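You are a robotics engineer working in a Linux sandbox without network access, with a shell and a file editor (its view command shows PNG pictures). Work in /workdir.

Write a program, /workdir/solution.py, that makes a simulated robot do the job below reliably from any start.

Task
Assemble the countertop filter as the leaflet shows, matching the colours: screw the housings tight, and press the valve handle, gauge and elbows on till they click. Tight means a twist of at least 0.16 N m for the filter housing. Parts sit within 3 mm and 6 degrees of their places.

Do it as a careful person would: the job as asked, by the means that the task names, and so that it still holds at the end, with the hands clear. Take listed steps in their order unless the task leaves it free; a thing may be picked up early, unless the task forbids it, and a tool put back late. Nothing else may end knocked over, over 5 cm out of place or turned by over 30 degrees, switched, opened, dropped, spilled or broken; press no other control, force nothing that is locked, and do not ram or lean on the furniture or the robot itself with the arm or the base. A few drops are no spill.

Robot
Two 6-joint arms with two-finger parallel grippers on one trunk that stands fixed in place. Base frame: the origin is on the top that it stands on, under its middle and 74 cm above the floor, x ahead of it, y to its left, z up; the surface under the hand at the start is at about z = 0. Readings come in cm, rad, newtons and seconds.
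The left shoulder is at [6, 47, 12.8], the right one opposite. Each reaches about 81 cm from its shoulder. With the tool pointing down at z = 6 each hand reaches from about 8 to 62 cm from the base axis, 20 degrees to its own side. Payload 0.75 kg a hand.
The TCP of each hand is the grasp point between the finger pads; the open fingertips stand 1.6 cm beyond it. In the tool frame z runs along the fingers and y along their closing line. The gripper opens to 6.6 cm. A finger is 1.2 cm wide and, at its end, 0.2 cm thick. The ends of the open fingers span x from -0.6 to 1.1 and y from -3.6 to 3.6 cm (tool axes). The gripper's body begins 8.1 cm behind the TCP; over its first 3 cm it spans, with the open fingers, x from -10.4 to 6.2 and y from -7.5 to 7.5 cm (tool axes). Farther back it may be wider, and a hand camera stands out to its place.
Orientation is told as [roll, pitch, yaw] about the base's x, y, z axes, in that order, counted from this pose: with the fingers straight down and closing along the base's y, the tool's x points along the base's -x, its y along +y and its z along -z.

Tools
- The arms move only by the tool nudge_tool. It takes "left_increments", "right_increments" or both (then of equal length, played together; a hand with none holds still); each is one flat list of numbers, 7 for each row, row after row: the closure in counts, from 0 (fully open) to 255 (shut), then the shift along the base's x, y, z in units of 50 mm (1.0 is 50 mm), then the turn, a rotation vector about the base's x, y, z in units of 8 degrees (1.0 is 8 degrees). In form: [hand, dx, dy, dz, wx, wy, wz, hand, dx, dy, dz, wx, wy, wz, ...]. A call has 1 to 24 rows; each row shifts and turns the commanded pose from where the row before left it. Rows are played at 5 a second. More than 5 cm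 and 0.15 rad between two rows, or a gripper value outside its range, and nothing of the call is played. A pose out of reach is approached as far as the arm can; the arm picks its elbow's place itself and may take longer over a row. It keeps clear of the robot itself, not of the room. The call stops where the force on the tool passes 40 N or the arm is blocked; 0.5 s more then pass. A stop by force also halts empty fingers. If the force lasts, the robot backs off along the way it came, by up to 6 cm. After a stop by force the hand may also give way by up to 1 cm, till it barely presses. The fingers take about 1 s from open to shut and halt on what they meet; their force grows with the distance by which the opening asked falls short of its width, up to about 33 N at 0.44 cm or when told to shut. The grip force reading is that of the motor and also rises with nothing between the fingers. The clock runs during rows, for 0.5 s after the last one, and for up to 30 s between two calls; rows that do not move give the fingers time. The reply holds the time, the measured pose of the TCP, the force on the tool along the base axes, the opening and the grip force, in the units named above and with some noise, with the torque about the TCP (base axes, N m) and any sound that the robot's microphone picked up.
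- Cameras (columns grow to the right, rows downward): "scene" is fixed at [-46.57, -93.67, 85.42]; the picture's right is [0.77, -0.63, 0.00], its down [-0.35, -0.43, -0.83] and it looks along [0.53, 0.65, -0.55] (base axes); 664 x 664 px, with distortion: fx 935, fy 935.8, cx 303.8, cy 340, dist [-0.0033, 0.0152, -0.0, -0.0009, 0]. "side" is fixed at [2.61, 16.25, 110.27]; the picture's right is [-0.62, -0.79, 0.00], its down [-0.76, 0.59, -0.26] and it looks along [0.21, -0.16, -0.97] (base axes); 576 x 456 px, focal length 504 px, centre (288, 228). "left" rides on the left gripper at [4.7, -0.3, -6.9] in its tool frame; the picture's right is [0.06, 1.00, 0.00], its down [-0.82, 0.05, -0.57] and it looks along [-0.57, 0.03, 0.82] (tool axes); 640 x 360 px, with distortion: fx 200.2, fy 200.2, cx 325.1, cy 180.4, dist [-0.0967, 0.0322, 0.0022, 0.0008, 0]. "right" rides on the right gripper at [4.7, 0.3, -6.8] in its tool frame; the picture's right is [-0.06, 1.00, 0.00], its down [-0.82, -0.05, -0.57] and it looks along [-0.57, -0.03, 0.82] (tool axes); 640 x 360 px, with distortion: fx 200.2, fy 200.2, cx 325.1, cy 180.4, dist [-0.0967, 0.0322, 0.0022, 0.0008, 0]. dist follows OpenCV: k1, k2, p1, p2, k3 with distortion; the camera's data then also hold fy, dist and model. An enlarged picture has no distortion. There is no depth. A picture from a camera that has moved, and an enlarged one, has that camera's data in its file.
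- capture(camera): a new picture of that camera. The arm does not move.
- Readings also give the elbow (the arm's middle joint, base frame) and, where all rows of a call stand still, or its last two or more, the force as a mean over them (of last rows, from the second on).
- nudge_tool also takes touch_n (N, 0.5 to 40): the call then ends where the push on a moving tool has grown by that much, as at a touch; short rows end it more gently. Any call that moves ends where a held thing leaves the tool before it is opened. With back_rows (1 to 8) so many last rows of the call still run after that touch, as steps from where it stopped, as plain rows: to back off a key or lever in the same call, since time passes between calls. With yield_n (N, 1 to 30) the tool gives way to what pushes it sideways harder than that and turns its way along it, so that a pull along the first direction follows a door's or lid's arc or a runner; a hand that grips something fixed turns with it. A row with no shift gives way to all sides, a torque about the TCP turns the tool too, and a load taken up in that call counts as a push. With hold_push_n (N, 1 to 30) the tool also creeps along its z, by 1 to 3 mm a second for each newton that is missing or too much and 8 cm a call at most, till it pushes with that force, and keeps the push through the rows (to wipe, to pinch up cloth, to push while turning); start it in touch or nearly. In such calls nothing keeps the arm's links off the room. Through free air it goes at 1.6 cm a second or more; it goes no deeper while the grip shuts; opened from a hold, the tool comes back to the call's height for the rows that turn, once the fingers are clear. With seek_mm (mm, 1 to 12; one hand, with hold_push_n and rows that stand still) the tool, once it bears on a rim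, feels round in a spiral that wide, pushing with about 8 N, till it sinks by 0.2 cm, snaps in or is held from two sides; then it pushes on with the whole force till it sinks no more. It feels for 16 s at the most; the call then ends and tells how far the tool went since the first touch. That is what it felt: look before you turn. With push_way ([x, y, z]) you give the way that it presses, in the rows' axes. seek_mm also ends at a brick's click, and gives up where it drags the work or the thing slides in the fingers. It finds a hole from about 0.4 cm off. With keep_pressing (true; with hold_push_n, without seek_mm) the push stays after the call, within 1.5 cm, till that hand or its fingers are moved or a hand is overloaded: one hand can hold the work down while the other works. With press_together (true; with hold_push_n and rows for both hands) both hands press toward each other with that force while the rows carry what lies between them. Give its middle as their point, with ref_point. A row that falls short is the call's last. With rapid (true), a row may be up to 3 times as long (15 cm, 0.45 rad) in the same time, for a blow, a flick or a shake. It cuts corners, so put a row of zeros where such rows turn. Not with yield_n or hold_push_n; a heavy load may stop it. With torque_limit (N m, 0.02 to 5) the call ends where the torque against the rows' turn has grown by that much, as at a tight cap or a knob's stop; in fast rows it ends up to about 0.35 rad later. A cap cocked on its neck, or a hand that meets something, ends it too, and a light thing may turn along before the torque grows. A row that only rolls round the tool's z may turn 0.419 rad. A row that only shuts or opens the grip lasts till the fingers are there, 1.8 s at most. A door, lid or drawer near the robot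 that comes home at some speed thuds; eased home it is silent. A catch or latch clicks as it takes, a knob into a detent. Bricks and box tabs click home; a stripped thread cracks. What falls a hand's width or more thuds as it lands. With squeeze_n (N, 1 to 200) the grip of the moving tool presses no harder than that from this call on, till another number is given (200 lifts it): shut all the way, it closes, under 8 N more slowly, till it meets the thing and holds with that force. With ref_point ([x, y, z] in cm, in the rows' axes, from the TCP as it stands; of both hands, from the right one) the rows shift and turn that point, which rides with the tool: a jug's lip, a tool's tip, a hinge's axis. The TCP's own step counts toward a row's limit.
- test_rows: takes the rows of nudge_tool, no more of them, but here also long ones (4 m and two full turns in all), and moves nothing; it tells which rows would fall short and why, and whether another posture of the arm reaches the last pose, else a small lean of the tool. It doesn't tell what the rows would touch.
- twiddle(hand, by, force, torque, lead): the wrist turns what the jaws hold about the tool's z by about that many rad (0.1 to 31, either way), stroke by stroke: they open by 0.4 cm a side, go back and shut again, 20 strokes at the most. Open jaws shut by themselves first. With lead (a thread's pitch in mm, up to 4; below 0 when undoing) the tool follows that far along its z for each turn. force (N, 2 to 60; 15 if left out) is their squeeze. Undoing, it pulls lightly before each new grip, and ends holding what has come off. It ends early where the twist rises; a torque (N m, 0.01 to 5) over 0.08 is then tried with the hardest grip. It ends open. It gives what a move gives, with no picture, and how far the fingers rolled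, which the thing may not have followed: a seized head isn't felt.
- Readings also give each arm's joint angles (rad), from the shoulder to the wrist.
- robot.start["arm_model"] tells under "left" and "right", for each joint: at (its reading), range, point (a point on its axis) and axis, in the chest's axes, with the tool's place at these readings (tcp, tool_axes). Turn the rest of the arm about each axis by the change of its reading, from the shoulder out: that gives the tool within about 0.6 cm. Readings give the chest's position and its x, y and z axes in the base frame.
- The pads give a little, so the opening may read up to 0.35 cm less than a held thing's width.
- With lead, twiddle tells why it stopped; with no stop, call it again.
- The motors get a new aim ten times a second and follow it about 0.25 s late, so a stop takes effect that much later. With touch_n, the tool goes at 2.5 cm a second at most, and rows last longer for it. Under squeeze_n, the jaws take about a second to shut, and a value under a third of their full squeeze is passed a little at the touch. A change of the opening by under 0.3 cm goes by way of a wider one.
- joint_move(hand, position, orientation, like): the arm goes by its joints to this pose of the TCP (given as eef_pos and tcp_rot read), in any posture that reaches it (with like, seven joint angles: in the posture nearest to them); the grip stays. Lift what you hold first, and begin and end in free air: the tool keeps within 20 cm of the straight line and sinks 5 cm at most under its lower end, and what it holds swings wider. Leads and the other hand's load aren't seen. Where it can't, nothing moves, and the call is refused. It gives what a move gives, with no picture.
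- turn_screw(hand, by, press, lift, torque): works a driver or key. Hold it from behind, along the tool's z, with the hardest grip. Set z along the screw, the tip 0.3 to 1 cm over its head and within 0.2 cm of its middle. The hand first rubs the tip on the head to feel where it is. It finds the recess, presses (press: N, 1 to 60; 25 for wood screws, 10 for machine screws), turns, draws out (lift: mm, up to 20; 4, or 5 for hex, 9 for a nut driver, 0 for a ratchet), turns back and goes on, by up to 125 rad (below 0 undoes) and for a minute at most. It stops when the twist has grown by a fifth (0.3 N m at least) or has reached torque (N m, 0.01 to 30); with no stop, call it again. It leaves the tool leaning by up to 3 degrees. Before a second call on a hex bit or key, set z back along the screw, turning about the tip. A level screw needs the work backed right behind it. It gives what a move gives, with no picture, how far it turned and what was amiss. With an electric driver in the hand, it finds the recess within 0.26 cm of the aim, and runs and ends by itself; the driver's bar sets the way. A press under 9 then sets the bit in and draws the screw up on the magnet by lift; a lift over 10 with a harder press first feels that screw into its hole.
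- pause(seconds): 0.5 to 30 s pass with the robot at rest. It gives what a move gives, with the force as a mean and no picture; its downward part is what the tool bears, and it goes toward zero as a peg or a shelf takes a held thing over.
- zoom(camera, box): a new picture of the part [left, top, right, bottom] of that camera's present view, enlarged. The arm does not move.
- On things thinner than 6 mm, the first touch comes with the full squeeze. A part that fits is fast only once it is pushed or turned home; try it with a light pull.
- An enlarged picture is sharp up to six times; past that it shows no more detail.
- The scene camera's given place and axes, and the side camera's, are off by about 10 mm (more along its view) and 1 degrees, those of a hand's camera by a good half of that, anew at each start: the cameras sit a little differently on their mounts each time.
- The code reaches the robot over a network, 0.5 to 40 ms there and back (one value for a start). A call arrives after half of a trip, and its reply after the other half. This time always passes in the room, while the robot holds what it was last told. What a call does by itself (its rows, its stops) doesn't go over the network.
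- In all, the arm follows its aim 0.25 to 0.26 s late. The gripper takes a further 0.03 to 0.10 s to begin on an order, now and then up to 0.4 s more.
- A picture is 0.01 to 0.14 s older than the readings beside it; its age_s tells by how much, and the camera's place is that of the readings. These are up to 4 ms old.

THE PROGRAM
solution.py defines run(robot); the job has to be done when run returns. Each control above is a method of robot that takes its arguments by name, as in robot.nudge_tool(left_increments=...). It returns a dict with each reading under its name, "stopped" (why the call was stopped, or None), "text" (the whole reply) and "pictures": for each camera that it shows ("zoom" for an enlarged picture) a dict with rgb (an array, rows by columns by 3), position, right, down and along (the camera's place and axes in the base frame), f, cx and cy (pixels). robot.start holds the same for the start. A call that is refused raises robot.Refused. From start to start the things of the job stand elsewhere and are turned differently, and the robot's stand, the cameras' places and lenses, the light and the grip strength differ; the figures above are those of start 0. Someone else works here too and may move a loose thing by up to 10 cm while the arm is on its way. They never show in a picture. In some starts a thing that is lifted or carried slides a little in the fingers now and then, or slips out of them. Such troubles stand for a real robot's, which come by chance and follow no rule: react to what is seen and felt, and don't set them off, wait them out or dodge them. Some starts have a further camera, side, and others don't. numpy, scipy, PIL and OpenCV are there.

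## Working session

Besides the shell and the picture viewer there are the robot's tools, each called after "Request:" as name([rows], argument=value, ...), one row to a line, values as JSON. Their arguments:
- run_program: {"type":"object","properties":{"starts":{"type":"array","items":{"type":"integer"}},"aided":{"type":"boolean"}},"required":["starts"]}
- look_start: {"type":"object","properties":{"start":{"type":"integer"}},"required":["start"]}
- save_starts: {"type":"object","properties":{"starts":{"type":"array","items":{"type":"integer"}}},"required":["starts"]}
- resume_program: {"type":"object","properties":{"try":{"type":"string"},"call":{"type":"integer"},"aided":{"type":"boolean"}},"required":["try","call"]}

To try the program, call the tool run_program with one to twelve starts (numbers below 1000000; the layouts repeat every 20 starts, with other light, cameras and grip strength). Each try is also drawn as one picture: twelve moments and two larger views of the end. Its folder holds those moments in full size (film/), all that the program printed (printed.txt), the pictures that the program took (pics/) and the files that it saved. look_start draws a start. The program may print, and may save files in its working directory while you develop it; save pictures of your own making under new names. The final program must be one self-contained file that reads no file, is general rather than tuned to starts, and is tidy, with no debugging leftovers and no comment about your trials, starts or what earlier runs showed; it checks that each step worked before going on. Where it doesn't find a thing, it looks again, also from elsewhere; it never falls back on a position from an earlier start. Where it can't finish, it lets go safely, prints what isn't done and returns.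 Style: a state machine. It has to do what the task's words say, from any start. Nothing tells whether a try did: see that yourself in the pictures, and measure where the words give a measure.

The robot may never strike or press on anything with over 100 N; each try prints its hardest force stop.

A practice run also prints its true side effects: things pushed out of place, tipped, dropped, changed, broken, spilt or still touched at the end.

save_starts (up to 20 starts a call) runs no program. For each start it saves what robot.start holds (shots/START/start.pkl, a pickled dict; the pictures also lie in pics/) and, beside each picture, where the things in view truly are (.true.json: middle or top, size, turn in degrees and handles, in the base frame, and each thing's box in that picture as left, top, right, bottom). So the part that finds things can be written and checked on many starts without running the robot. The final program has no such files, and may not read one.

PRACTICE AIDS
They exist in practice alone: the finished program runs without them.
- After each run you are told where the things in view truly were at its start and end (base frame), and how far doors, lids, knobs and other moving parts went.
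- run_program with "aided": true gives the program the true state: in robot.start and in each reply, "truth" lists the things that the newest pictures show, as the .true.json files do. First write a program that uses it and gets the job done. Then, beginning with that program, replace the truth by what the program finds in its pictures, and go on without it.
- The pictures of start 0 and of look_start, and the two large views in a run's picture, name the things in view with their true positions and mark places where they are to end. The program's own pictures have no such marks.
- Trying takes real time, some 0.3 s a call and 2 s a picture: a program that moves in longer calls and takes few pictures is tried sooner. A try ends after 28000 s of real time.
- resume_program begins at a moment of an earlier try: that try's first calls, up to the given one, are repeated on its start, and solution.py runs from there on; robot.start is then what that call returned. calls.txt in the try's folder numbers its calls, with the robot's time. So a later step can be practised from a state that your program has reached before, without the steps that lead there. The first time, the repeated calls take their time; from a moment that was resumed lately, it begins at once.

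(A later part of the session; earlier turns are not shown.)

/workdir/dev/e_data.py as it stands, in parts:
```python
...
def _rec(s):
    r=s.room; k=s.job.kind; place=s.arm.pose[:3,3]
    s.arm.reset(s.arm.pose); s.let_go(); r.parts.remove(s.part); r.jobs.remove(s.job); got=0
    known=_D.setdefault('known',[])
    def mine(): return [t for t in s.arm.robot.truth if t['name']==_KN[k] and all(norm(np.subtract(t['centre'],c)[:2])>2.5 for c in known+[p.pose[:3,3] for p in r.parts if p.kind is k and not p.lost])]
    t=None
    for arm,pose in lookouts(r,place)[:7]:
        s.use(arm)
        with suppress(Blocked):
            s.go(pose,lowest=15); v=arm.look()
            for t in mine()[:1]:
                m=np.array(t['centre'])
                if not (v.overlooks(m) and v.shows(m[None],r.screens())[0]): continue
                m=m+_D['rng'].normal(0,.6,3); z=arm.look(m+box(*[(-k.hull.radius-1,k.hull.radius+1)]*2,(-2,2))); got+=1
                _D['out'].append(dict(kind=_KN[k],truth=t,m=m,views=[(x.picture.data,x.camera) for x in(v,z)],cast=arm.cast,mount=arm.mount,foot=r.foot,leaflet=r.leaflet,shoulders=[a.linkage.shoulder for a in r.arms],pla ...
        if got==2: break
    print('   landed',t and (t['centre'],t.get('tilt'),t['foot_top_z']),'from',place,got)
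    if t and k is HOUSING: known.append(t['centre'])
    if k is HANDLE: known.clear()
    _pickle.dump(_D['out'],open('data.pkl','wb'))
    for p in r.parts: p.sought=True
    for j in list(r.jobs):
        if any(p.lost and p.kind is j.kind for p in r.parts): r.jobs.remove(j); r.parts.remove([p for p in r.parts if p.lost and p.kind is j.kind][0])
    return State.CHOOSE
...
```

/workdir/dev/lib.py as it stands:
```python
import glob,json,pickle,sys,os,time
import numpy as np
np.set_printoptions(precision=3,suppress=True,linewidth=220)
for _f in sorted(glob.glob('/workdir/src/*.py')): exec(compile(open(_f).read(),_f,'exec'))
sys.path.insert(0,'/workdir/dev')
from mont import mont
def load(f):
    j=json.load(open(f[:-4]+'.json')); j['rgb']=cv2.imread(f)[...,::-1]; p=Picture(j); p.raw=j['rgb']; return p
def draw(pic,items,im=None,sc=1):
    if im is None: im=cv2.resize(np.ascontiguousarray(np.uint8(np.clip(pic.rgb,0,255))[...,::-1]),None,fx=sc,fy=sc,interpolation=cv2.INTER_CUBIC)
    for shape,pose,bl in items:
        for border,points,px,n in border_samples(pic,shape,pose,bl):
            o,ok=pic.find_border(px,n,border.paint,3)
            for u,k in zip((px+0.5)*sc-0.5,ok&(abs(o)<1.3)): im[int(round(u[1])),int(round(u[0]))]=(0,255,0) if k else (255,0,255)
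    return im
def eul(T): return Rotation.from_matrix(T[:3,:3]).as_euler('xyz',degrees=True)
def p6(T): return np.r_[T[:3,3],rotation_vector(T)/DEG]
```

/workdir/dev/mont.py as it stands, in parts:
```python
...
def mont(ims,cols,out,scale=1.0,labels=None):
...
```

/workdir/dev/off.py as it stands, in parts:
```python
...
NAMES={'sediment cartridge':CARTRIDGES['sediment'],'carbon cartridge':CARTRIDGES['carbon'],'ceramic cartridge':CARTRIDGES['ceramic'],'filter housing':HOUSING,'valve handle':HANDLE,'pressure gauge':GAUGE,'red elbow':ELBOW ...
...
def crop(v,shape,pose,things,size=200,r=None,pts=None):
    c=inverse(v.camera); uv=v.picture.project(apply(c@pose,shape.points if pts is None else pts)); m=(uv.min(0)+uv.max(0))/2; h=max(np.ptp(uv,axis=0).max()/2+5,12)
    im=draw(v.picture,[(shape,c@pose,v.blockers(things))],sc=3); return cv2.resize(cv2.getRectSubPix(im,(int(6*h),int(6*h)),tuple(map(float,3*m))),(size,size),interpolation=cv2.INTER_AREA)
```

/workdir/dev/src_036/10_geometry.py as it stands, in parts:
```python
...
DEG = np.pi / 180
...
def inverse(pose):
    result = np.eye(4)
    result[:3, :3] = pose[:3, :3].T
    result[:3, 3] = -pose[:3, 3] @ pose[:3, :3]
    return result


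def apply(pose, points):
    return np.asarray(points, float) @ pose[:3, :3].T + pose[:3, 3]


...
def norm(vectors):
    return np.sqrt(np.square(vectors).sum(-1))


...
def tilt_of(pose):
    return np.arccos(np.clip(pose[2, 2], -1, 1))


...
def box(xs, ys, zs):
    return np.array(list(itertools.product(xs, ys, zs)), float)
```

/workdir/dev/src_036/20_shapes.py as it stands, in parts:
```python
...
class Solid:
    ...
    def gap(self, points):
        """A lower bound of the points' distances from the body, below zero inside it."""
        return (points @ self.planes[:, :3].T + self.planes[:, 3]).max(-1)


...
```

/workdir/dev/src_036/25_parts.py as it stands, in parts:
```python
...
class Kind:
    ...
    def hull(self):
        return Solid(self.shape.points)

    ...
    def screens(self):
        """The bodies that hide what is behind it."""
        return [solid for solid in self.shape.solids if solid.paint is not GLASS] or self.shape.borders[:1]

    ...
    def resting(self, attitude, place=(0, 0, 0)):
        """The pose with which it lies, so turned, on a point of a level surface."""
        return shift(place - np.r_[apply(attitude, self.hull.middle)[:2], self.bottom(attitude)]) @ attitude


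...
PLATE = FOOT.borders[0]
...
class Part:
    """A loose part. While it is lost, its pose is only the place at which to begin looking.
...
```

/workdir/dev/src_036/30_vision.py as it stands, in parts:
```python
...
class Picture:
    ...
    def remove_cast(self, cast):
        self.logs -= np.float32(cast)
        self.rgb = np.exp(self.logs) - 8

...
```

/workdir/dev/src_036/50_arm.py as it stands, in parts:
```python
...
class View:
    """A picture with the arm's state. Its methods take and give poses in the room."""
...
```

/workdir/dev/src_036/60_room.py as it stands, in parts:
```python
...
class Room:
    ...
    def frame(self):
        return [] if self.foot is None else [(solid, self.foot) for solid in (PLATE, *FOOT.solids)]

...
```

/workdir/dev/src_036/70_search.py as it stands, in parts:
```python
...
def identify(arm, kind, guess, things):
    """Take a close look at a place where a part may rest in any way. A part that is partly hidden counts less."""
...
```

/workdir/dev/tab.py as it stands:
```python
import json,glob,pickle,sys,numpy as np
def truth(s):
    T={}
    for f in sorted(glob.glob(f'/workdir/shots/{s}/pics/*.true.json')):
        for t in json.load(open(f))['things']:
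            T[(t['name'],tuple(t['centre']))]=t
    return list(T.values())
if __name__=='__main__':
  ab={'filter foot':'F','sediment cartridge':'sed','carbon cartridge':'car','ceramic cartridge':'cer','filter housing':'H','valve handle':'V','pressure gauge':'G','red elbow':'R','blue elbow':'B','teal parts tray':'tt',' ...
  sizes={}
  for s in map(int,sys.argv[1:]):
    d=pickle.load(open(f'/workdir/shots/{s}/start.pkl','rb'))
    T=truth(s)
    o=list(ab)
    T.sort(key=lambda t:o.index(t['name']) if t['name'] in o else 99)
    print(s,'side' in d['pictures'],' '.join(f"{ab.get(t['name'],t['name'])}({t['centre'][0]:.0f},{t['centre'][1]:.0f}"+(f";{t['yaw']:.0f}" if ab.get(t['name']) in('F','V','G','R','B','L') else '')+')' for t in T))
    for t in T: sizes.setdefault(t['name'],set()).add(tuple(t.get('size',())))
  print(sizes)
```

Request:
run_program(starts=[60,61,62,63,64,65,70,71,73,74,75,77], aided=true)

```text
start 60: the program ran to its end; ended at 502 s after 284 calls; force stops 0; side effects: none; picture: runs/039_start60/film.png
truly, at the start (base frame, cm): filter foot middle [29.8, -2.7, 2.7], turned 177.0 degrees; sediment cartridge middle [28.6, 18.0, 4.5], turned 111.0 degrees; carbon cartridge middle [41.2, 18.5, 4.5], turned -157.0 degrees; ceramic cartridge middle [45.6, 25.9, 4.5], turned 139.0 degrees; filter housing middle [36.7, -17.0, 4.7], turned -104.0 degrees; filter housing middle [27.9, -47.1, 5.1], turned 162.0 degrees; filter housing middle [20.4, -22.2, 4.7], turned 6.0 degrees; valve handle middle [19.1, -14.0, 0.8], turned 7.0 degrees; pressure gauge middle [21.7, 21.1, 1.4], turned 147.0 degrees; red elbow middle [45.5, 39.8, 1.6], turned -81.0 degrees; blue elbow middle [16.4, 9.8, 1.6], turned 104.0 degrees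; teal parts tray middle [36.3, 23.0, 0.7], turned -90.0 degrees; filter leaflet middle [61.3, -7.7, 13.3], turned -90.0 degrees; beige parts tray middle [32.8, -41.7, 0.6], turned -93.0 degrees
truly, at the end (base frame, cm): filter foot middle [29.8, -2.7, 2.7], turned 177.0 degrees; sediment cartridge middle [31.0, 18.0, 2.2], turned 175.0 degrees; carbon cartridge middle [39.8, -1.8, 4.8], turned 44.0 degrees; ceramic cartridge middle [34.3, 8.3, 2.4], turned 146.0 degrees; filter housing middle [33.7, -18.3, 2.8], turned 173.0 degrees; filter housing middle [33.6, -35.8, 5.1], turned -166.0 degrees; filter housing middle [23.2, -24.6, 2.8], turned 33.0 degrees; valve handle middle [19.1, -14.0, 0.8], turned 7.0 degrees; pressure gauge middle [17.1, 16.5, 1.4], turned 100.0 degrees; red elbow middle [53.4, 21.2, 0.8], turned 64.0 degrees; blue elbow middle [17.3, 12.4, 0.8], turned 178.0 degrees; beige parts tray middle [32.8, -41.7, 0.6], turned -93.0 degrees; teal parts tray middle [36.3, 23.1, 0.7], turned -90.0 degrees; blue checked towel middle [42.7, -69.3, 1.6], its own corners [[29.3, -68.2, 0.1], [33.7, -75.6, 0.5], [56.6, -68.1, 0.3], [46.5, -55.6, 0.1]], 30% lying open; green napkin middle [14.8, -68.6, 1.8], its own corners [[11.7, -67.0, 0.1], [10.7, -79.1, 1.0], [24.3, -68.1, 5.1], [21.8, -60.9, 0.1]], 30% lying open
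red elbow, aim: dropped
blue elbow, aim: dropped
The filter is assembled.

start 61: the program ran to its end; ended at 644 s after 317 calls; force stops 0; side effects: none; picture: runs/039_start61/film.png
truly, at the start (base frame, cm): filter foot middle [32.2, -9.3, 2.7], turned -92.0 degrees; sediment cartridge middle [16.1, 32.8, 4.1], turned 67.0 degrees; carbon cartridge middle [27.1, 39.6, 4.1], turned -82.0 degrees; ceramic cartridge middle [36.5, 9.6, 4.5], turned 82.0 degrees; filter housing middle [17.2, -25.0, 4.7], turned 66.0 degrees; filter housing middle [30.1, -44.9, 5.1], turned -40.0 degrees; filter housing middle [39.2, -43.7, 5.1], turned -92.0 degrees; valve handle middle [16.9, -17.8, 0.8], turned 149.0 degrees; pressure gauge middle [35.7, 26.1, 1.8], turned -19.0 degrees; red elbow middle [13.5, 25.3, 1.6], turned -23.0 degrees; blue elbow middle [39.4, 37.0, 1.6], turned 144.0 degrees; teal parts tray middle [30.5, 19.0, 0.7], turned -90.0 degrees; filter leaflet middle [57.1, -14.4, 13.3], turned -90.0 degrees; beige parts tray middle [29.8, -44.3, 0.6], turned -84.0 degrees
truly, at the end (base frame, cm): filter foot middle [32.2, -9.3, 2.7], turned -92.0 degrees; sediment cartridge middle [20.7, 13.8, 2.2], turned 148.0 degrees; carbon cartridge middle [40.2, 17.0, 4.5], turned -94.0 degrees; ceramic cartridge middle [43.3, -15.2, 1.8], turned -2.0 degrees; filter housing middle [9.9, -22.3, 4.7], turned 66.0 degrees; filter housing middle [44.3, -31.5, 2.8], turned 5.0 degrees; filter housing middle [43.7, -5.4, 3.9], turned -179.0 degrees; valve handle middle [22.0, -10.1, 0.8], turned 118.0 degrees; pressure gauge middle [33.4, -5.3, 4.4], turned 30.0 degrees; red elbow middle [15.2, 23.9, 0.8], turned -144.0 degrees; blue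 elbow middle [37.7, 28.1, 1.2], turned -177.0 degrees; beige parts tray middle [29.8, -44.3, 0.6], turned -84.0 degrees; teal parts tray middle [30.5, 19.0, 0.7], turned -90.0 degrees; blue checked towel middle [37.7, -74.3, 1.6], its own corners [[24.3, -73.2, 0.1], [28.7, -80.6, 0.5], [51.6, -73.1, 0.3], [41.5, -60.6, 0.1]], 30% lying open; filter leaflet middle [57.3, -14.4, 13.3], turned -90.0 degrees
red elbow, aim: dropped
blue elbow, set_down: dropped
The filter is assembled.

start 62: the program ran to its end; ended at 445 s after 268 calls; force stops 1, the hardest at 40 N; side effects: none; picture: runs/039_start62/film.png
truly, at the start (base frame, cm): filter foot middle [31.5, -1.2, 2.7], turned -180.0 degrees; sediment cartridge middle [44.3, 42.4, 4.1], turned -27.0 degrees; carbon cartridge middle [30.4, 24.6, 4.5], turned 105.0 degrees; ceramic cartridge middle [40.2, 17.2, 4.5], turned 21.0 degrees; filter housing middle [35.7, -39.6, 5.1], turned 34.0 degrees; filter housing middle [19.4, -14.6, 4.7], turned 154.0 degrees; filter housing middle [34.9, -21.5, 4.7], turned 104.0 degrees; valve handle middle [41.9, -42.4, 1.2], turned 64.0 degrees; pressure gauge middle [34.5, -13.0, 1.4], turned -69.0 degrees; red elbow middle [21.7, 41.2, 1.6], turned -125.0 degrees; blue elbow middle [18.5, 27.6, 1.6], turned 7.0 degrees; teal parts tray middle [35.5, 24.0, 0.7], turned -90.0 degrees; beige parts tray middle [32.8, -39.9, 0.6], turned -97.0 degrees; filter leaflet middle [62.7, -6.1, 13.3], turned -89.0 degrees
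truly, at the end (base frame, cm): filter foot middle [31.5, -1.2, 2.7], turned -180.0 degrees; sediment cartridge middle [48.4, 9.8, 1.8], turned 74.0 degrees; carbon cartridge middle [32.4, 19.7, 4.5], turned 101.0 degrees; ceramic cartridge middle [37.2, 7.6, 3.7], turned 25.0 degrees; filter housing middle [40.0, -14.4, 2.7], turned -174.0 degrees; filter housing middle [19.3, -15.1, 4.7], turned 154.0 degrees; filter housing middle [33.0, -19.1, 4.7], turned 86.0 degrees; valve handle middle [51.7, -8.0, 0.6], turned -90.0 degrees; pressure gauge middle [34.4, -13.0, 1.4], turned -69.0 degrees; red elbow middle [29.6, 40.5, 1.6], turned -61.0 degrees; blue elbow middle [24.5, 9.7, 0.8], turned -128.0 degrees; beige parts tray middle [32.8, -39.9, 0.6], turned -97.0 degrees; teal parts tray middle [35.5, 24.0, 0.7], turned -90.0 degrees; blue checked towel middle [42.7, -69.3, 1.6], its own corners [[29.2, -68.2, 0.1], [33.7, -75.6, 0.5], [56.6, -68.1, 0.3], [46.4, -55.6, 0.1]], 30% lying open; green napkin middle [14.7, -68.6, 1.8], its own corners [[11.7, -67.0, 0.1], [10.7, -79.1, 1.0], [24.3, -68.1, 5.1], [21.7, -60.9, 0.1]], 30% lying open
red elbow, set_down: dropped
blue elbow, aim: dropped
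The filter is assembled.

start 63: the program ran to its end; ended at 500 s after 289 calls; force stops 0; side effects: wf ceramic is still touched; picture: runs/039_start63/film.png
truly, at the start (base frame, cm): filter foot middle [37.4, -5.4, 2.7], turned -79.0 degrees; sediment cartridge middle [30.2, 28.2, 4.5], turned -157.0 degrees; carbon cartridge middle [17.2, 10.5, 4.1], turned 0.0 degrees; ceramic cartridge middle [19.0, 29.0, 4.1], turned 119.0 degrees; filter housing middle [19.0, -19.1, 4.7], turned -73.0 degrees; filter housing middle [31.8, -44.9, 5.1], turned 176.0 degrees; filter housing middle [34.5, -37.4, 5.1], turned -97.0 degrees; valve handle middle [14.1, -33.9, 0.8], turned 35.0 degrees; pressure gauge middle [23.3, 39.6, 1.4], turned 36.0 degrees; red elbow middle [23.9, 19.3, 2.0], turned 168.0 degrees; blue elbow middle [48.1, 20.7, 2.0], turned 86.0 degrees; teal parts tray middle [35.5, 24.0, 0.7], turned -90.0 degrees; filter leaflet middle [61.5, -17.6, 13.3], turned -89.0 degrees; beige parts tray middle [35.5, -37.0, 0.6], turned -90.0 degrees
truly, at the end (base frame, cm): filter foot middle [37.4, -5.4, 2.7], turned -79.0 degrees; sediment cartridge middle [30.6, 29.1, 2.2], turned -155.0 degrees; carbon cartridge middle [25.3, -0.3, 1.8], turned -34.0 degrees; ceramic cartridge middle [6.4, 2.4, 1.8], turned -2.0 degrees; filter housing middle [25.4, -15.0, 2.8], turned -9.0 degrees; filter housing middle [46.5, -1.7, 2.7], turned 11.0 degrees; filter housing middle [44.6, -33.3, 5.1], turned 118.0 degrees; valve handle middle [15.7, -31.6, 0.8], turned 20.0 degrees; pressure gauge middle [34.6, 4.6, 4.6], turned -37.0 degrees; red elbow middle [27.9, 15.6, 1.2], turned -136.0 degrees; blue elbow middle [19.0, -1.6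, 0.8], turned -14.0 degrees; beige parts tray middle [35.5, -37.0, 0.6], turned -90.0 degrees; teal parts tray middle [35.5, 24.0, 0.7], turned -90.0 degrees; blue checked towel middle [42.7, -69.3, 1.6], its own corners [[29.2, -68.2, 0.1], [33.7, -75.6, 0.5], [56.6, -68.1, 0.3], [46.4, -55.6, 0.1]], 30% lying open; filter leaflet middle [61.5, -17.6, 13.3], turned -89.0 degrees; green napkin middle [14.7, -68.6, 1.8], its own corners [[11.7, -67.0, 0.1], [10.7, -79.1, 1.0], [24.3, -68.1, 5.1], [21.7, -60.9, 0.1]], 30% lying open
red elbow, aim: dropped
blue elbow, set_down: dropped
The filter is assembled.

start 64: the program ran to its end; ended at 452 s after 274 calls; force stops 0; side effects: none; picture: runs/039_start64/film.png
truly, at the start (base frame, cm): filter foot middle [34.8, -12.0, 2.7], turned -86.0 degrees; sediment cartridge middle [14.3, 16.5, 4.1], turned -91.0 degrees; carbon cartridge middle [34.6, 17.0, 4.5], turned -135.0 degrees; ceramic cartridge middle [32.6, 28.1, 4.5], turned -164.0 degrees; filter housing middle [9.4, -29.5, 4.7], turned -19.0 degrees; filter housing middle [37.0, -47.3, 5.1], turned 160.0 degrees; filter housing middle [29.6, -33.7, 5.1], turned 119.0 degrees; valve handle middle [29.6, -42.6, 1.2], turned -140.0 degrees; pressure gauge middle [48.0, 36.3, 1.4], turned -132.0 degrees; red elbow middle [23.3, 12.6, 2.0], turned 23.0 degrees; blue elbow middle [16.1, 29.9, 1.6], turned 75.0 degrees; teal parts tray middle [30.5, 19.0, 0.7], turned -90.0 degrees; filter leaflet middle [57.5, -14.3, 13.3], turned -89.0 degrees; beige parts tray middle [30.5, -42.0, 0.6], turned -90.0 degrees
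truly, at the end (base frame, cm): filter foot middle [34.8, -12.0, 2.7], turned -86.0 degrees; sediment cartridge middle [32.4, -7.1, 4.8], turned 7.0 degrees; carbon cartridge middle [24.2, 2.6, 1.8], turned -179.0 degrees; ceramic cartridge middle [10.3, -0.1, 1.8], turned 106.0 degrees; filter housing middle [17.8, -21.6, 2.8], turned -61.0 degrees; filter housing middle [39.4, -42.4, 5.1], turned 162.0 degrees; filter housing middle [34.5, -39.7, 3.2], turned -20.0 degrees; valve handle middle [34.9, -18.6, 3.8], turned -108.0 degrees; pressure gauge middle [17.5, 0.3, 1.6], turned 0.0 degrees; red elbow middle [37.6, 12.1, 1.2], turned -31.0 degrees; blue elbow middle [3.4, 16.1, 0.8], turned 25.0 degrees; beige parts tray middle [30.5, -42.0, 0.6], turned -90.0 degrees; teal parts tray middle [30.5, 19.0, 0.7], turned -90.0 degrees; blue checked towel middle [37.7, -74.3, 1.6], its own corners [[24.2, -73.2, 0.1], [28.7, -80.6, 0.5], [51.6, -73.1, 0.3], [41.4, -60.6, 0.1]], 30% lying open; filter leaflet middle [57.5, -14.3, 13.3], turned -89.0 degrees
red elbow, aim: dropped
blue elbow, set_down: dropped
The filter is assembled.

start 65: the program ran to its end; ended at 470 s after 274 calls; force stops 0; side effects: none; picture: runs/039_start65/film.png
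truly, at the start (base frame, cm): filter foot middle [27.9, -2.3, 2.7], turned -167.0 degrees; sediment cartridge middle [19.0, 12.0, 4.1], turned -28.0 degrees; carbon cartridge middle [44.1, 32.1, 4.5], turned -23.0 degrees; ceramic cartridge middle [37.7, 30.4, 4.5], turned -77.0 degrees; filter housing middle [14.1, -35.2, 4.7], turned -21.0 degrees; filter housing middle [28.1, -22.3, 4.7], turned 90.0 degrees; filter housing middle [45.5, -18.8, 4.7], turned -29.0 degrees; valve handle middle [20.4, -49.8, 0.8], turned 166.0 degrees; pressure gauge middle [48.9, 43.2, 1.4], turned 99.0 degrees; red elbow middle [14.8, 26.4, 1.6], turned 91.0 degrees; blue elbow middle [19.0, 35.1, 1.6], turned -71.0 degrees; teal parts tray middle [35.5, 24.0, 0.7], turned -90.0 degrees; beige parts tray middle [35.5, -37.0, 0.6], turned -90.0 degrees; blue checked towel middle [42.7, -69.3, 1.6], its own corners [[29.2, -68.2, 0.1], [33.7, -75.6, 0.5], [56.6, -68.1, 0.3], [46.4, -55.6, 0.1]], 30% lying open; green napkin middle [14.7, -68.6, 1.8], its own corners [[11.7, -67.0, 0.1], [10.7, -79.1, 1.0], [24.3, -68.1, 5.1], [21.7, -60.9, 0.1]], 30% lying open
truly, at the end (base frame, cm): filter foot middle [27.9, -2.3, 2.7], turned -167.0 degrees; sediment cartridge middle [22.4, -1.9, 4.8], turned 110.0 degrees; carbon cartridge middle [36.1, 0.7, 4.8], turned -74.0 degrees; ceramic cartridge middle [23.4, 7.8, 1.8], turned 86.0 degrees; filter housing middle [23.3, -15.8, 2.7], turned 6.0 degrees; filter housing middle [27.8, -22.3, 4.7], turned 91.0 degrees; filter housing middle [39.1, -12.4, 2.8], turned -167.0 degrees; valve handle middle [37.2, -31.5, 1.0], turned -96.0 degrees; pressure gauge middle [40.3, 22.1, 2.0], turned -175.0 degrees; red elbow middle [32.1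, 20.4, 2.0], turned 143.0 degrees; blue elbow middle [28.0, 14.6, 1.2], turned -157.0 degrees; beige parts tray middle [35.5, -37.0, 0.6], turned -90.0 degrees; teal parts tray middle [35.5, 24.0, 0.7], turned -90.0 degrees; blue checked towel middle [42.7, -69.3, 1.6], its own corners [[29.2, -68.2, 0.1], [33.7, -75.6, 0.5], [56.6, -68.1, 0.3], [46.4, -55.6, 0.1]], 30% lying open; green napkin middle [14.7, -68.6, 1.8], its own corners [[11.7, -67.0, 0.1], [10.7, -79.1, 1.0], [24.3, -68.1, 5.1], [21.7, -60.9, 0.1]], 30% lying open
red elbow, aim: dropped
blue elbow, aim: dropped
The filter is assembled.

start 70: the program ran to its end; ended at 440 s after 266 calls; force stops 0; side effects: none; picture: runs/039_start70/film.png
truly, at the start (base frame, cm): filter foot middle [36.4, -6.4, 2.7], turned -95.0 degrees; sediment cartridge middle [40.4, 24.6, 4.5], turned 92.0 degrees; carbon cartridge middle [39.2, 39.5, 4.1], turned -74.0 degrees; ceramic cartridge middle [23.8, 33.0, 4.5], turned 86.0 degrees; filter housing middle [35.5, -29.2, 5.1], turned 62.0 degrees; filter housing middle [21.1, -16.6, 4.7], turned -52.0 degrees; filter housing middle [36.2, -42.9, 5.1], turned 177.0 degrees; valve handle middle [18.0, -36.8, 0.8], turned 106.0 degrees; pressure gauge middle [35.0, 30.7, 1.8], turned 176.0 degrees; red elbow middle [44.5, 18.6, 2.0], turned 51.0 degrees; blue elbow middle [47.5, 7.7, 1.6], turned 153.0 degrees; teal parts tray middle [33.7, 23.6, 0.7], turned -91.0 degrees; beige parts tray middle [35.6, -36.1, 0.6], turned -94.0 degrees; filter leaflet middle [62.6, -8.7, 13.3], turned -89.0 degrees
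truly, at the end (base frame, cm): filter foot middle [36.4, -6.4, 2.7], turned -95.0 degrees; sediment cartridge middle [40.3, 24.6, 4.5], turned 97.0 degrees; carbon cartridge middle [42.2, -2.0, 7.1], turned -108.0 degrees; ceramic cartridge middle [24.8, 17.1, 4.5], turned 110.0 degrees; filter housing middle [40.9, -34.3, 3.2], turned 46.0 degrees; filter housing middle [18.4, -9.0, 2.8], turned 37.0 degrees; filter housing middle [48.0, -23.1, 2.8], turned -94.0 degrees; valve handle middle [32.9, -26.4, 1.2], turned 161.0 degrees; pressure gauge middle [35.8, 30.6, 1.8], turned -174.0 degrees; red elbow middle [41.0, 14.1, 2.0], turned -2.0 degrees; blue elbow middle [24.9, -2.6, 1.6], turned 140.0 degrees; beige parts tray middle [35.6, -36.1, 0.6], turned -94.0 degrees; teal parts tray middle [33.7, 23.6, 0.7], turned -91.0 degrees; blue checked towel middle [42.7, -69.3, 1.6], its own corners [[29.2, -68.2, 0.1], [33.7, -75.6, 0.5], [56.6, -68.1, 0.3], [46.4, -55.6, 0.1]], 30% lying open; green napkin middle [14.7, -68.6, 1.8], its own corners [[11.7, -67.0, 0.1], [10.7, -79.1, 1.0], [24.3, -68.1, 5.1], [21.7, -60.9, 0.1]], 30% lying open
red elbow, aim: dropped
blue elbow, set_down: dropped
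The filter is assembled.

start 71: the program ran to its end; ended at 397 s after 260 calls; force stops 0; side effects: none; picture: runs/039_start71/film.png
truly, at the start (base frame, cm): filter foot middle [34.5, -6.5, 2.7], turned -90.0 degrees; sediment cartridge middle [44.8, 19.3, 4.5], turned -75.0 degrees; carbon cartridge middle [26.7, 33.0, 4.5], turned 36.0 degrees; ceramic cartridge middle [31.1, 20.7, 4.5], turned -168.0 degrees; filter housing middle [39.3, -37.5, 5.1], turned 71.0 degrees; filter housing middle [32.5, -51.9, 4.7], turned -176.0 degrees; filter housing middle [9.9, -31.6, 4.7], turned -146.0 degrees; valve handle middle [30.9, -39.4, 1.2], turned 5.0 degrees; pressure gauge middle [38.3, 14.2, 1.8], turned 88.0 degrees; red elbow middle [19.5, 35.2, 1.6], turned 35.0 degrees; blue elbow middle [44.3, 4.6, 1.6], turned 99.0 degrees; teal parts tray middle [35.5, 24.0, 0.7], turned -90.0 degrees; beige parts tray middle [35.5, -37.0, 0.6], turned -90.0 degrees; filter leaflet middle [62.2, -8.4, 13.3], turned -88.0 degrees
truly, at the end (base frame, cm): filter foot middle [34.5, -6.5, 2.7], turned -90.0 degrees; sediment cartridge middle [43.3, 14.1, 2.7], turned -165.0 degrees; carbon cartridge middle [28.7, 29.2, 4.5], turned 31.0 degrees; ceramic cartridge middle [31.4, 19.7, 4.5], turned -169.0 degrees; filter housing middle [41.0, -33.6, 5.1], turned 73.0 degrees; filter housing middle [52.2, -31.6, 2.8], turned -167.0 degrees; filter housing middle [19.1, -17.8, 2.8], turned 86.0 degrees; valve handle middle [38.3, -18.5, 3.6], turned 23.0 degrees; pressure gauge middle [39.3, 5.9, 4.6], turned 116.0 degrees; red elbow middle [29.9, 9.8, 1.6], turned -86.0 degrees; blue elbow middle [46.0, 3.1, 0.8], turned 15.0 degrees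; beige parts tray middle [35.5, -37.0, 0.6], turned -90.0 degrees; teal parts tray middle [35.9, 23.3, 0.7], turned -92.0 degrees; blue checked towel middle [42.7, -69.3, 1.6], its own corners [[29.3, -68.2, 0.1], [33.7, -75.6, 0.5], [56.6, -68.1, 0.3], [46.5, -55.6, 0.1]], 30% lying open; green napkin middle [14.8, -68.6, 1.8], its own corners [[11.7, -67.0, 0.1], [10.7, -79.1, 1.0], [24.3, -68.1, 5.1], [21.8, -60.9, 0.1]], 30% lying open
red elbow, aim: dropped
blue elbow, grasp: the part isn't where it was
The filter is assembled.

start 73: the program ran to its end; ended at 407 s after 245 calls; force stops 0; side effects: none; picture: runs/039_start73/film.png
truly, at the start (base frame, cm): filter foot middle [34.5, -6.5, 2.7], turned -90.0 degrees; sediment cartridge middle [30.5, 28.5, 4.5], turned -179.0 degrees; carbon cartridge middle [19.3, 24.9, 4.1], turned -172.0 degrees; ceramic cartridge middle [52.3, 20.3, 4.1], turned 141.0 degrees; filter housing middle [20.5, -14.9, 4.7], turned 61.0 degrees; filter housing middle [36.4, -47.7, 5.1], turned 166.0 degrees; filter housing middle [35.8, -34.8, 5.1], turned -66.0 degrees; valve handle middle [47.1, -11.4, 0.8], turned 98.0 degrees; pressure gauge middle [16.9, 0.2, 1.4], turned 152.0 degrees; red elbow middle [23.5, 9.3, 1.6], turned 123.0 degrees; blue elbow middle [46.1, 33.8, 2.0], turned -137.0 degrees; teal parts tray middle [35.5, 24.0, 0.7], turned -90.0 degrees; filter leaflet middle [62.2, -7.9, 13.3], turned -91.0 degrees; beige parts tray middle [34.6, -39.8, 0.6], turned -95.0 degrees
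truly, at the end (base frame, cm): filter foot middle [34.5, -6.5, 2.7], turned -90.0 degrees; sediment cartridge middle [38.1, 13.9, 2.8], turned 161.0 degrees; carbon cartridge middle [22.2, 7.5, 1.8], turned 117.0 degrees; ceramic cartridge middle [23.2, 1.8, 1.8], turned 90.0 degrees; filter housing middle [22.3, -14.1, 4.7], turned 55.0 degrees; filter housing middle [38.6, -36.4, 5.1], turned 163.0 degrees; filter housing middle [46.3, 3.3, 2.7], turned 138.0 degrees; valve handle middle [47.1, -11.3, 0.8], turned 97.0 degrees; pressure gauge middle [20.8, -3.2, 1.6], turned -148.0 degrees; red elbow middle [24.4, 5.1, 0.8], turned -19.0 degrees; blue elbow middle [31.7, 10.9, 0.8], turned -56.0 degrees; beige parts tray middle [34.6, -39.8, 0.6], turned -95.0 degrees; teal parts tray middle [35.5, 24.0, 0.7], turned -90.0 degrees; blue checked towel middle [42.7, -69.3, 1.6], its own corners [[29.3, -68.2, 0.1], [33.7, -75.6, 0.5], [56.6, -68.1, 0.3], [46.5, -55.6, 0.1]], 30% lying open; green napkin middle [14.8, -68.6, 1.8], its own corners [[11.7, -67.0, 0.1], [10.7, -79.1, 1.0], [24.3, -68.1, 5.1], [21.8, -60.9, 0.1]], 30% lying open
red elbow, approach: the part isn't where it was
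blue elbow, set_down: dropped
The filter is assembled.

start 74: the program ran to its end; ended at 454 s after 264 calls; force stops 0; side effects: none; picture: runs/039_start74/film.png
truly, at the start (base frame, cm): filter foot middle [39.3, -8.3, 2.7], turned 94.0 degrees; sediment cartridge middle [11.2, 26.3, 4.1], turned 109.0 degrees; carbon cartridge middle [53.4, 31.6, 4.1], turned 178.0 degrees; ceramic cartridge middle [20.1, 39.6, 4.1], turned -54.0 degrees; filter housing middle [25.5, -18.2, 4.7], turned -138.0 degrees; filter housing middle [18.9, -40.0, 4.7], turned 55.0 degrees; filter housing middle [38.7, -41.6, 5.1], turned 60.0 degrees; valve handle middle [45.0, -39.3, 1.2], turned -98.0 degrees; pressure gauge middle [17.4, -2.4, 1.4], turned 47.0 degrees; red elbow middle [39.6, 39.3, 1.6], turned -22.0 degrees; blue elbow middle [46.1, 19.1, 2.0], turned -2.0 degrees; beige parts tray middle [35.6, -37.0, 0.6], turned -90.0 degrees; teal parts tray middle [35.5, 24.0, 0.7], turned -90.0 degrees; blue checked towel middle [42.7, -69.3, 1.6], its own corners [[29.2, -68.2, 0.1], [33.7, -75.6, 0.5], [56.6, -68.1, 0.3], [46.4, -55.6, 0.1]], 30% lying open; filter leaflet middle [61.4, -0.2, 13.3], turned -93.0 degrees; green napkin middle [14.7, -68.6, 1.8], its own corners [[11.7, -67.0, 0.1], [10.7, -79.1, 1.0], [24.3, -68.1, 5.1], [21.7, -60.9, 0.1]], 30% lying open
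truly, at the end (base frame, cm): filter foot middle [39.3, -8.3, 2.7], turned 94.0 degrees; sediment cartridge middle [14.8, 20.8, 1.8], turned 143.0 degrees; carbon cartridge middle [50.6, 9.8, 4.1], turned 66.0 degrees; ceramic cartridge middle [33.7, 10.7, 2.6], turned -178.0 degrees; filter housing middle [25.5, -18.3, 4.7], turned -136.0 degrees; filter housing middle [31.2, -38.5, 3.2], turned 103.0 degrees; filter housing middle [41.6, -44.3, 3.2], turned -53.0 degrees; valve handle middle [45.5, -39.3, 1.2], turned -84.0 degrees; pressure gauge middle [26.2, -6.4, 1.6], turned 167.0 degrees; red elbow middle [32.2, 17.9, 1.5], turned -12.0 degrees; blue elbow middle [45.6, 14.8, 2.0], turned 23.0 degrees; beige parts tray middle [35.6, -37.0, 0.6], turned -90.0 degrees; teal parts tray middle [34.8, 24.2, 0.7], turned -92.0 degrees; blue checked towel middle [42.7, -69.3, 1.6], its own corners [[29.2, -68.2, 0.1], [33.7, -75.6, 0.5], [56.6, -68.1, 0.3], [46.4, -55.6, 0.1]], 30% lying open; green napkin middle [14.7, -68.6, 1.8], its own corners [[11.7, -67.0, 0.1], [10.7, -79.1, 1.0], [24.3, -68.1, 5.1], [21.7, -60.9, 0.1]], 30% lying open
blue elbow, aim: dropped
red elbow, set_down: dropped
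The filter is assembled.

start 75: the program ran to its end; ended at 455 s after 282 calls; force stops 0; side effects: none; picture: runs/039_start75/film.png
truly, at the start (base frame, cm): filter foot middle [20.8, -5.8, 2.7], turned 119.0 degrees; sediment cartridge middle [18.7, 19.8, 4.1], turned 132.0 degrees; carbon cartridge middle [45.4, -1.9, 4.1], turned -167.0 degrees; ceramic cartridge middle [49.3, 39.2, 4.1], turned 141.0 degrees; filter housing middle [37.3, -45.7, 5.1], turned -66.0 degrees; filter housing middle [48.0, -45.7, 5.1], turned -64.0 degrees; filter housing middle [44.9, -22.7, 4.7], turned 148.0 degrees; valve handle middle [20.1, -34.7, 0.8], turned 80.0 degrees; pressure gauge middle [23.2, 36.8, 1.4], turned -128.0 degrees; red elbow middle [37.2, 20.3, 2.0], turned 154.0 degrees; blue elbow middle [23.3, 27.5, 2.0], turned -1.0 degrees; teal parts tray middle [35.5, 24.0, 0.7], turned -90.0 degrees; filter leaflet middle [61.5, -6.5, 13.3], turned -90.0 degrees; beige parts tray middle [39.3, -40.6, 0.6], turned -90.0 degrees
truly, at the end (base frame, cm): filter foot middle [20.8, -5.8, 2.7], turned 119.0 degrees; sediment cartridge middle [11.0, 17.1, 1.8], turned 73.0 degrees; carbon cartridge middle [46.8, -10.5, 1.8], turned -6.0 degrees; ceramic cartridge middle [33.9, 4.7, 1.8], turned -2.0 degrees; filter housing middle [26.2, -26.7, 2.8], turned 86.0 degrees; filter housing middle [48.0, -45.6, 5.1], turned -65.0 degrees; filter housing middle [40.0, -17.2, 4.7], turned 143.0 degrees; valve handle middle [23.7, -37.3, 0.8], turned -91.0 degrees; pressure gauge middle [25.0, 41.0, 1.4], turned -176.0 degrees; red elbow middle [30.7, -1.0, 0.8], turned -6.0 degrees; blue elbow middle [17.2, 17.1, 0.8], turned 105.0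 degrees; beige parts tray middle [39.3, -40.6, 0.6], turned -90.0 degrees; teal parts tray middle [35.5, 24.0, 0.7], turned -90.0 degrees; blue checked towel middle [42.7, -69.3, 1.6], its own corners [[29.2, -68.2, 0.1], [33.7, -75.6, 0.5], [56.6, -68.1, 0.3], [46.4, -55.6, 0.1]], 30% lying open; green napkin middle [14.7, -68.6, 1.8], its own corners [[11.7, -67.0, 0.1], [10.7, -79.1, 1.0], [24.3, -68.1, 5.1], [21.7, -60.9, 0.1]], 30% lying open
blue elbow, aim: dropped
red elbow, set_down: dropped
The filter is assembled.

start 77: the program ran to its end; ended at 481 s after 292 calls; force stops 0; side effects: none; picture: runs/039_start77/film.png
truly, at the start (base frame, cm): filter foot middle [34.5, -6.5, 2.7], turned -90.0 degrees; sediment cartridge middle [38.7, 14.4, 4.5], turned -31.0 degrees; carbon cartridge middle [11.8, 27.5, 4.1], turned -82.0 degrees; ceramic cartridge middle [35.2, 31.9, 4.5], turned -123.0 degrees; filter housing middle [20.3, -16.7, 4.7], turned -24.0 degrees; filter housing middle [45.9, -39.5, 5.1], turned 72.0 degrees; filter housing middle [40.9, -29.5, 5.1], turned 121.0 degrees; valve handle middle [12.1, -28.0, 0.8], turned -25.0 degrees; pressure gauge middle [46.5, -6.6, 1.4], turned 101.0 degrees; red elbow middle [23.3, -3.8, 1.6], turned 153.0 degrees; blue elbow middle [14.0, 9.1, 1.6], turned -113.0 degrees; teal parts tray middle [35.9, 23.1, 0.7], turned -89.0 degrees; beige parts tray middle [35.5, -37.0, 0.6], turned -90.0 degrees; filter leaflet middle [62.0, -9.3, 13.3], turned -93.0 degrees
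truly, at the end (base frame, cm): filter foot middle [34.5, -6.5, 2.7], turned -90.0 degrees; sediment cartridge middle [39.1, 13.9, 4.5], turned -29.0 degrees; carbon cartridge middle [27.5, 18.1, 2.2], turned -89.0 degrees; ceramic cartridge middle [25.1, 8.2, 4.1], turned 157.0 degrees; filter housing middle [29.9, -6.9, 5.7], turned -45.0 degrees; filter housing middle [47.9, -13.3, 2.7], turned 125.0 degrees; filter housing middle [39.8, -31.7, 5.1], turned 156.0 degrees; valve handle middle [15.0, -21.2, 0.8], turned -44.0 degrees; pressure gauge middle [47.1, -4.3, 1.6], turned -161.0 degrees; red elbow middle [24.9, -9.5, 0.8], turned 132.0 degrees; blue elbow middle [16.0, 1.6, 0.8], turned -160.0 degrees; beige parts tray middle [35.5, -37.0, 0.6], turned -90.0 degrees; teal parts tray middle [35.9, 23.1, 0.7], turned -89.0 degrees; blue checked towel middle [42.7, -69.3, 1.6], its own corners [[29.2, -68.2, 0.1], [33.7, -75.6, 0.5], [56.6, -68.1, 0.3], [46.4, -55.6, 0.1]], 30% lying open; green napkin middle [14.7, -68.6, 1.8], its own corners [[11.7, -67.0, 0.1], [10.7, -79.1, 1.0], [24.3, -68.1, 5.1], [21.7, -60.9, 0.1]], 30% lying open
red elbow, aim: dropped
blue elbow, aim: dropped
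The filter is assembled.
```

```bash
cd /workdir/dev; grep -B3 'force on' ../runs/039_start62/log.txt | cut -c1-170 | head -8; cat > dl.py <<'E'
from off import *
import types,collections
def cases(key=''):
    for f in sorted(glob.glob('/workdir/runs/*/data.pkl')):
        for i,d in enumerate(pickle.load(open(f,'rb'))):
            d['id']=f.split('/')[3][1:].replace('_start','.')+f':{i}'
            if any(k in d['kind'] or k==d['id'] for k in key.split(',')): yield d
def dview(d,i):
    data,cam=d['views'][i]; p=Picture(data); p.remove_cast(d['cast'])
    return View(types.SimpleNamespace(mount=d['mount'],pose_at=lambda j:cam@d['mount']),p,None,6.6)
def dthings(d):
    r=Room([types.SimpleNamespace(linkage=types.SimpleNamespace(shoulder=s)) for s in d['shoulders']],[]); r.foot,r.leaflet=d['foot'],d['leaflet']
    r.parts=[Part(NAMES[k],p,False) for k,p in d['placed']]; return r,r.screens()+r.frame()
def fake(v): return types.SimpleNamespace(look=lambda *a:v)
def label(im,t):
    for i,l in enumerate(t.split('\n')): cv2.putText(im,l,(2,12+14*i),0,.42,(0,255,255))
    return im
def judge(d,k,f):
    t=d['truth']; tt=t.get('tilt',0); ft=tilt_of(f.pose)/DEG
    if 'cartr' in d['kind']: tt,ft=min(tt,180-tt),min(ft,180-ft)
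    return norm(apply(f.pose,k.hull.middle)-t['centre']),tt,ft
E
cat > t52.py <<'E'
from dl import *
from multiprocessing import Pool
cv2.setNumThreads(1)
def one(d):
    k=NAMES[d['kind']]; r,th=dthings(d); v=dview(d,1); m=d['m']; h=3.0 if PLATE.gap(apply(inverse(r.foot),[*m[:2],1]))<0 else .2
    t=time.time(); f=identify(fake(v),k,k.resting(np.eye(4),[*m[:2],h]),th); e,tt,ft=judge(d,k,f)
    bad=e>1.6 or abs(tt-ft)>8; low=f.share<0.85*k.clear_share
    im=label(crop(v,k.shape,f.pose,th,213,pts=np.array(d['truth']['centre'])+box(*[(-.6*k.hull.radius,.6*k.hull.radius)]*3)),f"{d['id']} sh {f.share:.2f}\nt {tt} {ft:.0f} e {e:.1f}") if bad or low else None
    return d['kind'],bad,low,f.share,time.time()-t,im
R=Pool(2).map(one,list(cases(sys.argv[1])),1)
for k in sorted({r[0] for r in R}):
    v=[r for r in R if r[0]==k]; print(k,len(v),'wrong+accepted',sum(r[1] and not r[2] for r in v),'wrong',sum(r[1] and r[2] for r in v),'low',sum(r[2] and not r[1] for r in v),'share',np.percentile([r[3] for r in v],[10,50]).round(2),'t %.1f'%np.mean([r[4] for r in v]))
mont([r[5] for r in R if r[5] is not None][:24],6,'/workdir/v/a.png')
E
export OMP_NUM_THREADS=1 OPENBLAS_NUM_THREADS=1; time python3 t52.py ''
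```

```text
   202 part [ 34.85 -12.7   -0.07] tilt[-0.4  0.7] yaw -68.5 sh 0.88 miss [-0.02 -0.03  5.13] Fz 0
GRASP gauge call 202 t 348 real 877
   204 part [ 34.85 -12.73  -0.01] tilt[-0.1  1. ] yaw -68.4 sh 0.90 miss [0.34 0.5  3.6 ] Fz 21
   ! 205 stopped in row 8 (right hand): the force on the tool passed its limit at 40 N (the readings are from after the stop); the commanded pose is now the measured one 
gauge, grasp: stopped in row 8 (right hand): the force on the tool passed its limit at 40 N (the readings are from after the stop); the commanded pose is now the measured
blue elbow 24 wrong+accepted 1 wrong 1 low 0 share [0.75 0.88] t 2.2
carbon cartridge 24 wrong+accepted 0 wrong 0 low 2 share [0.65 0.77] t 1.9
ceramic cartridge 24 wrong+accepted 1 wrong 5 low 0 share [0.49 0.91] t 1.5
filter housing 69 wrong+accepted 0 wrong 3 low 6 share [0.46 0.72] t 1.4
pressure gauge 24 wrong+accepted 0 wrong 1 low 9 share [0.37 0.67] t 3.5
red elbow 23 wrong+accepted 4 wrong 0 low 1 share [0.76 0.89] t 2.1
sediment cartridge 22 wrong+accepted 1 wrong 2 low 4 share [0.51 0.86] t 2.2
valve handle 21 wrong+accepted 2 wrong 0 low 3 share [0.63 0.94] t 1.3
real	3m40.953s
user	7m15.685s
sys	0m1.448s
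```

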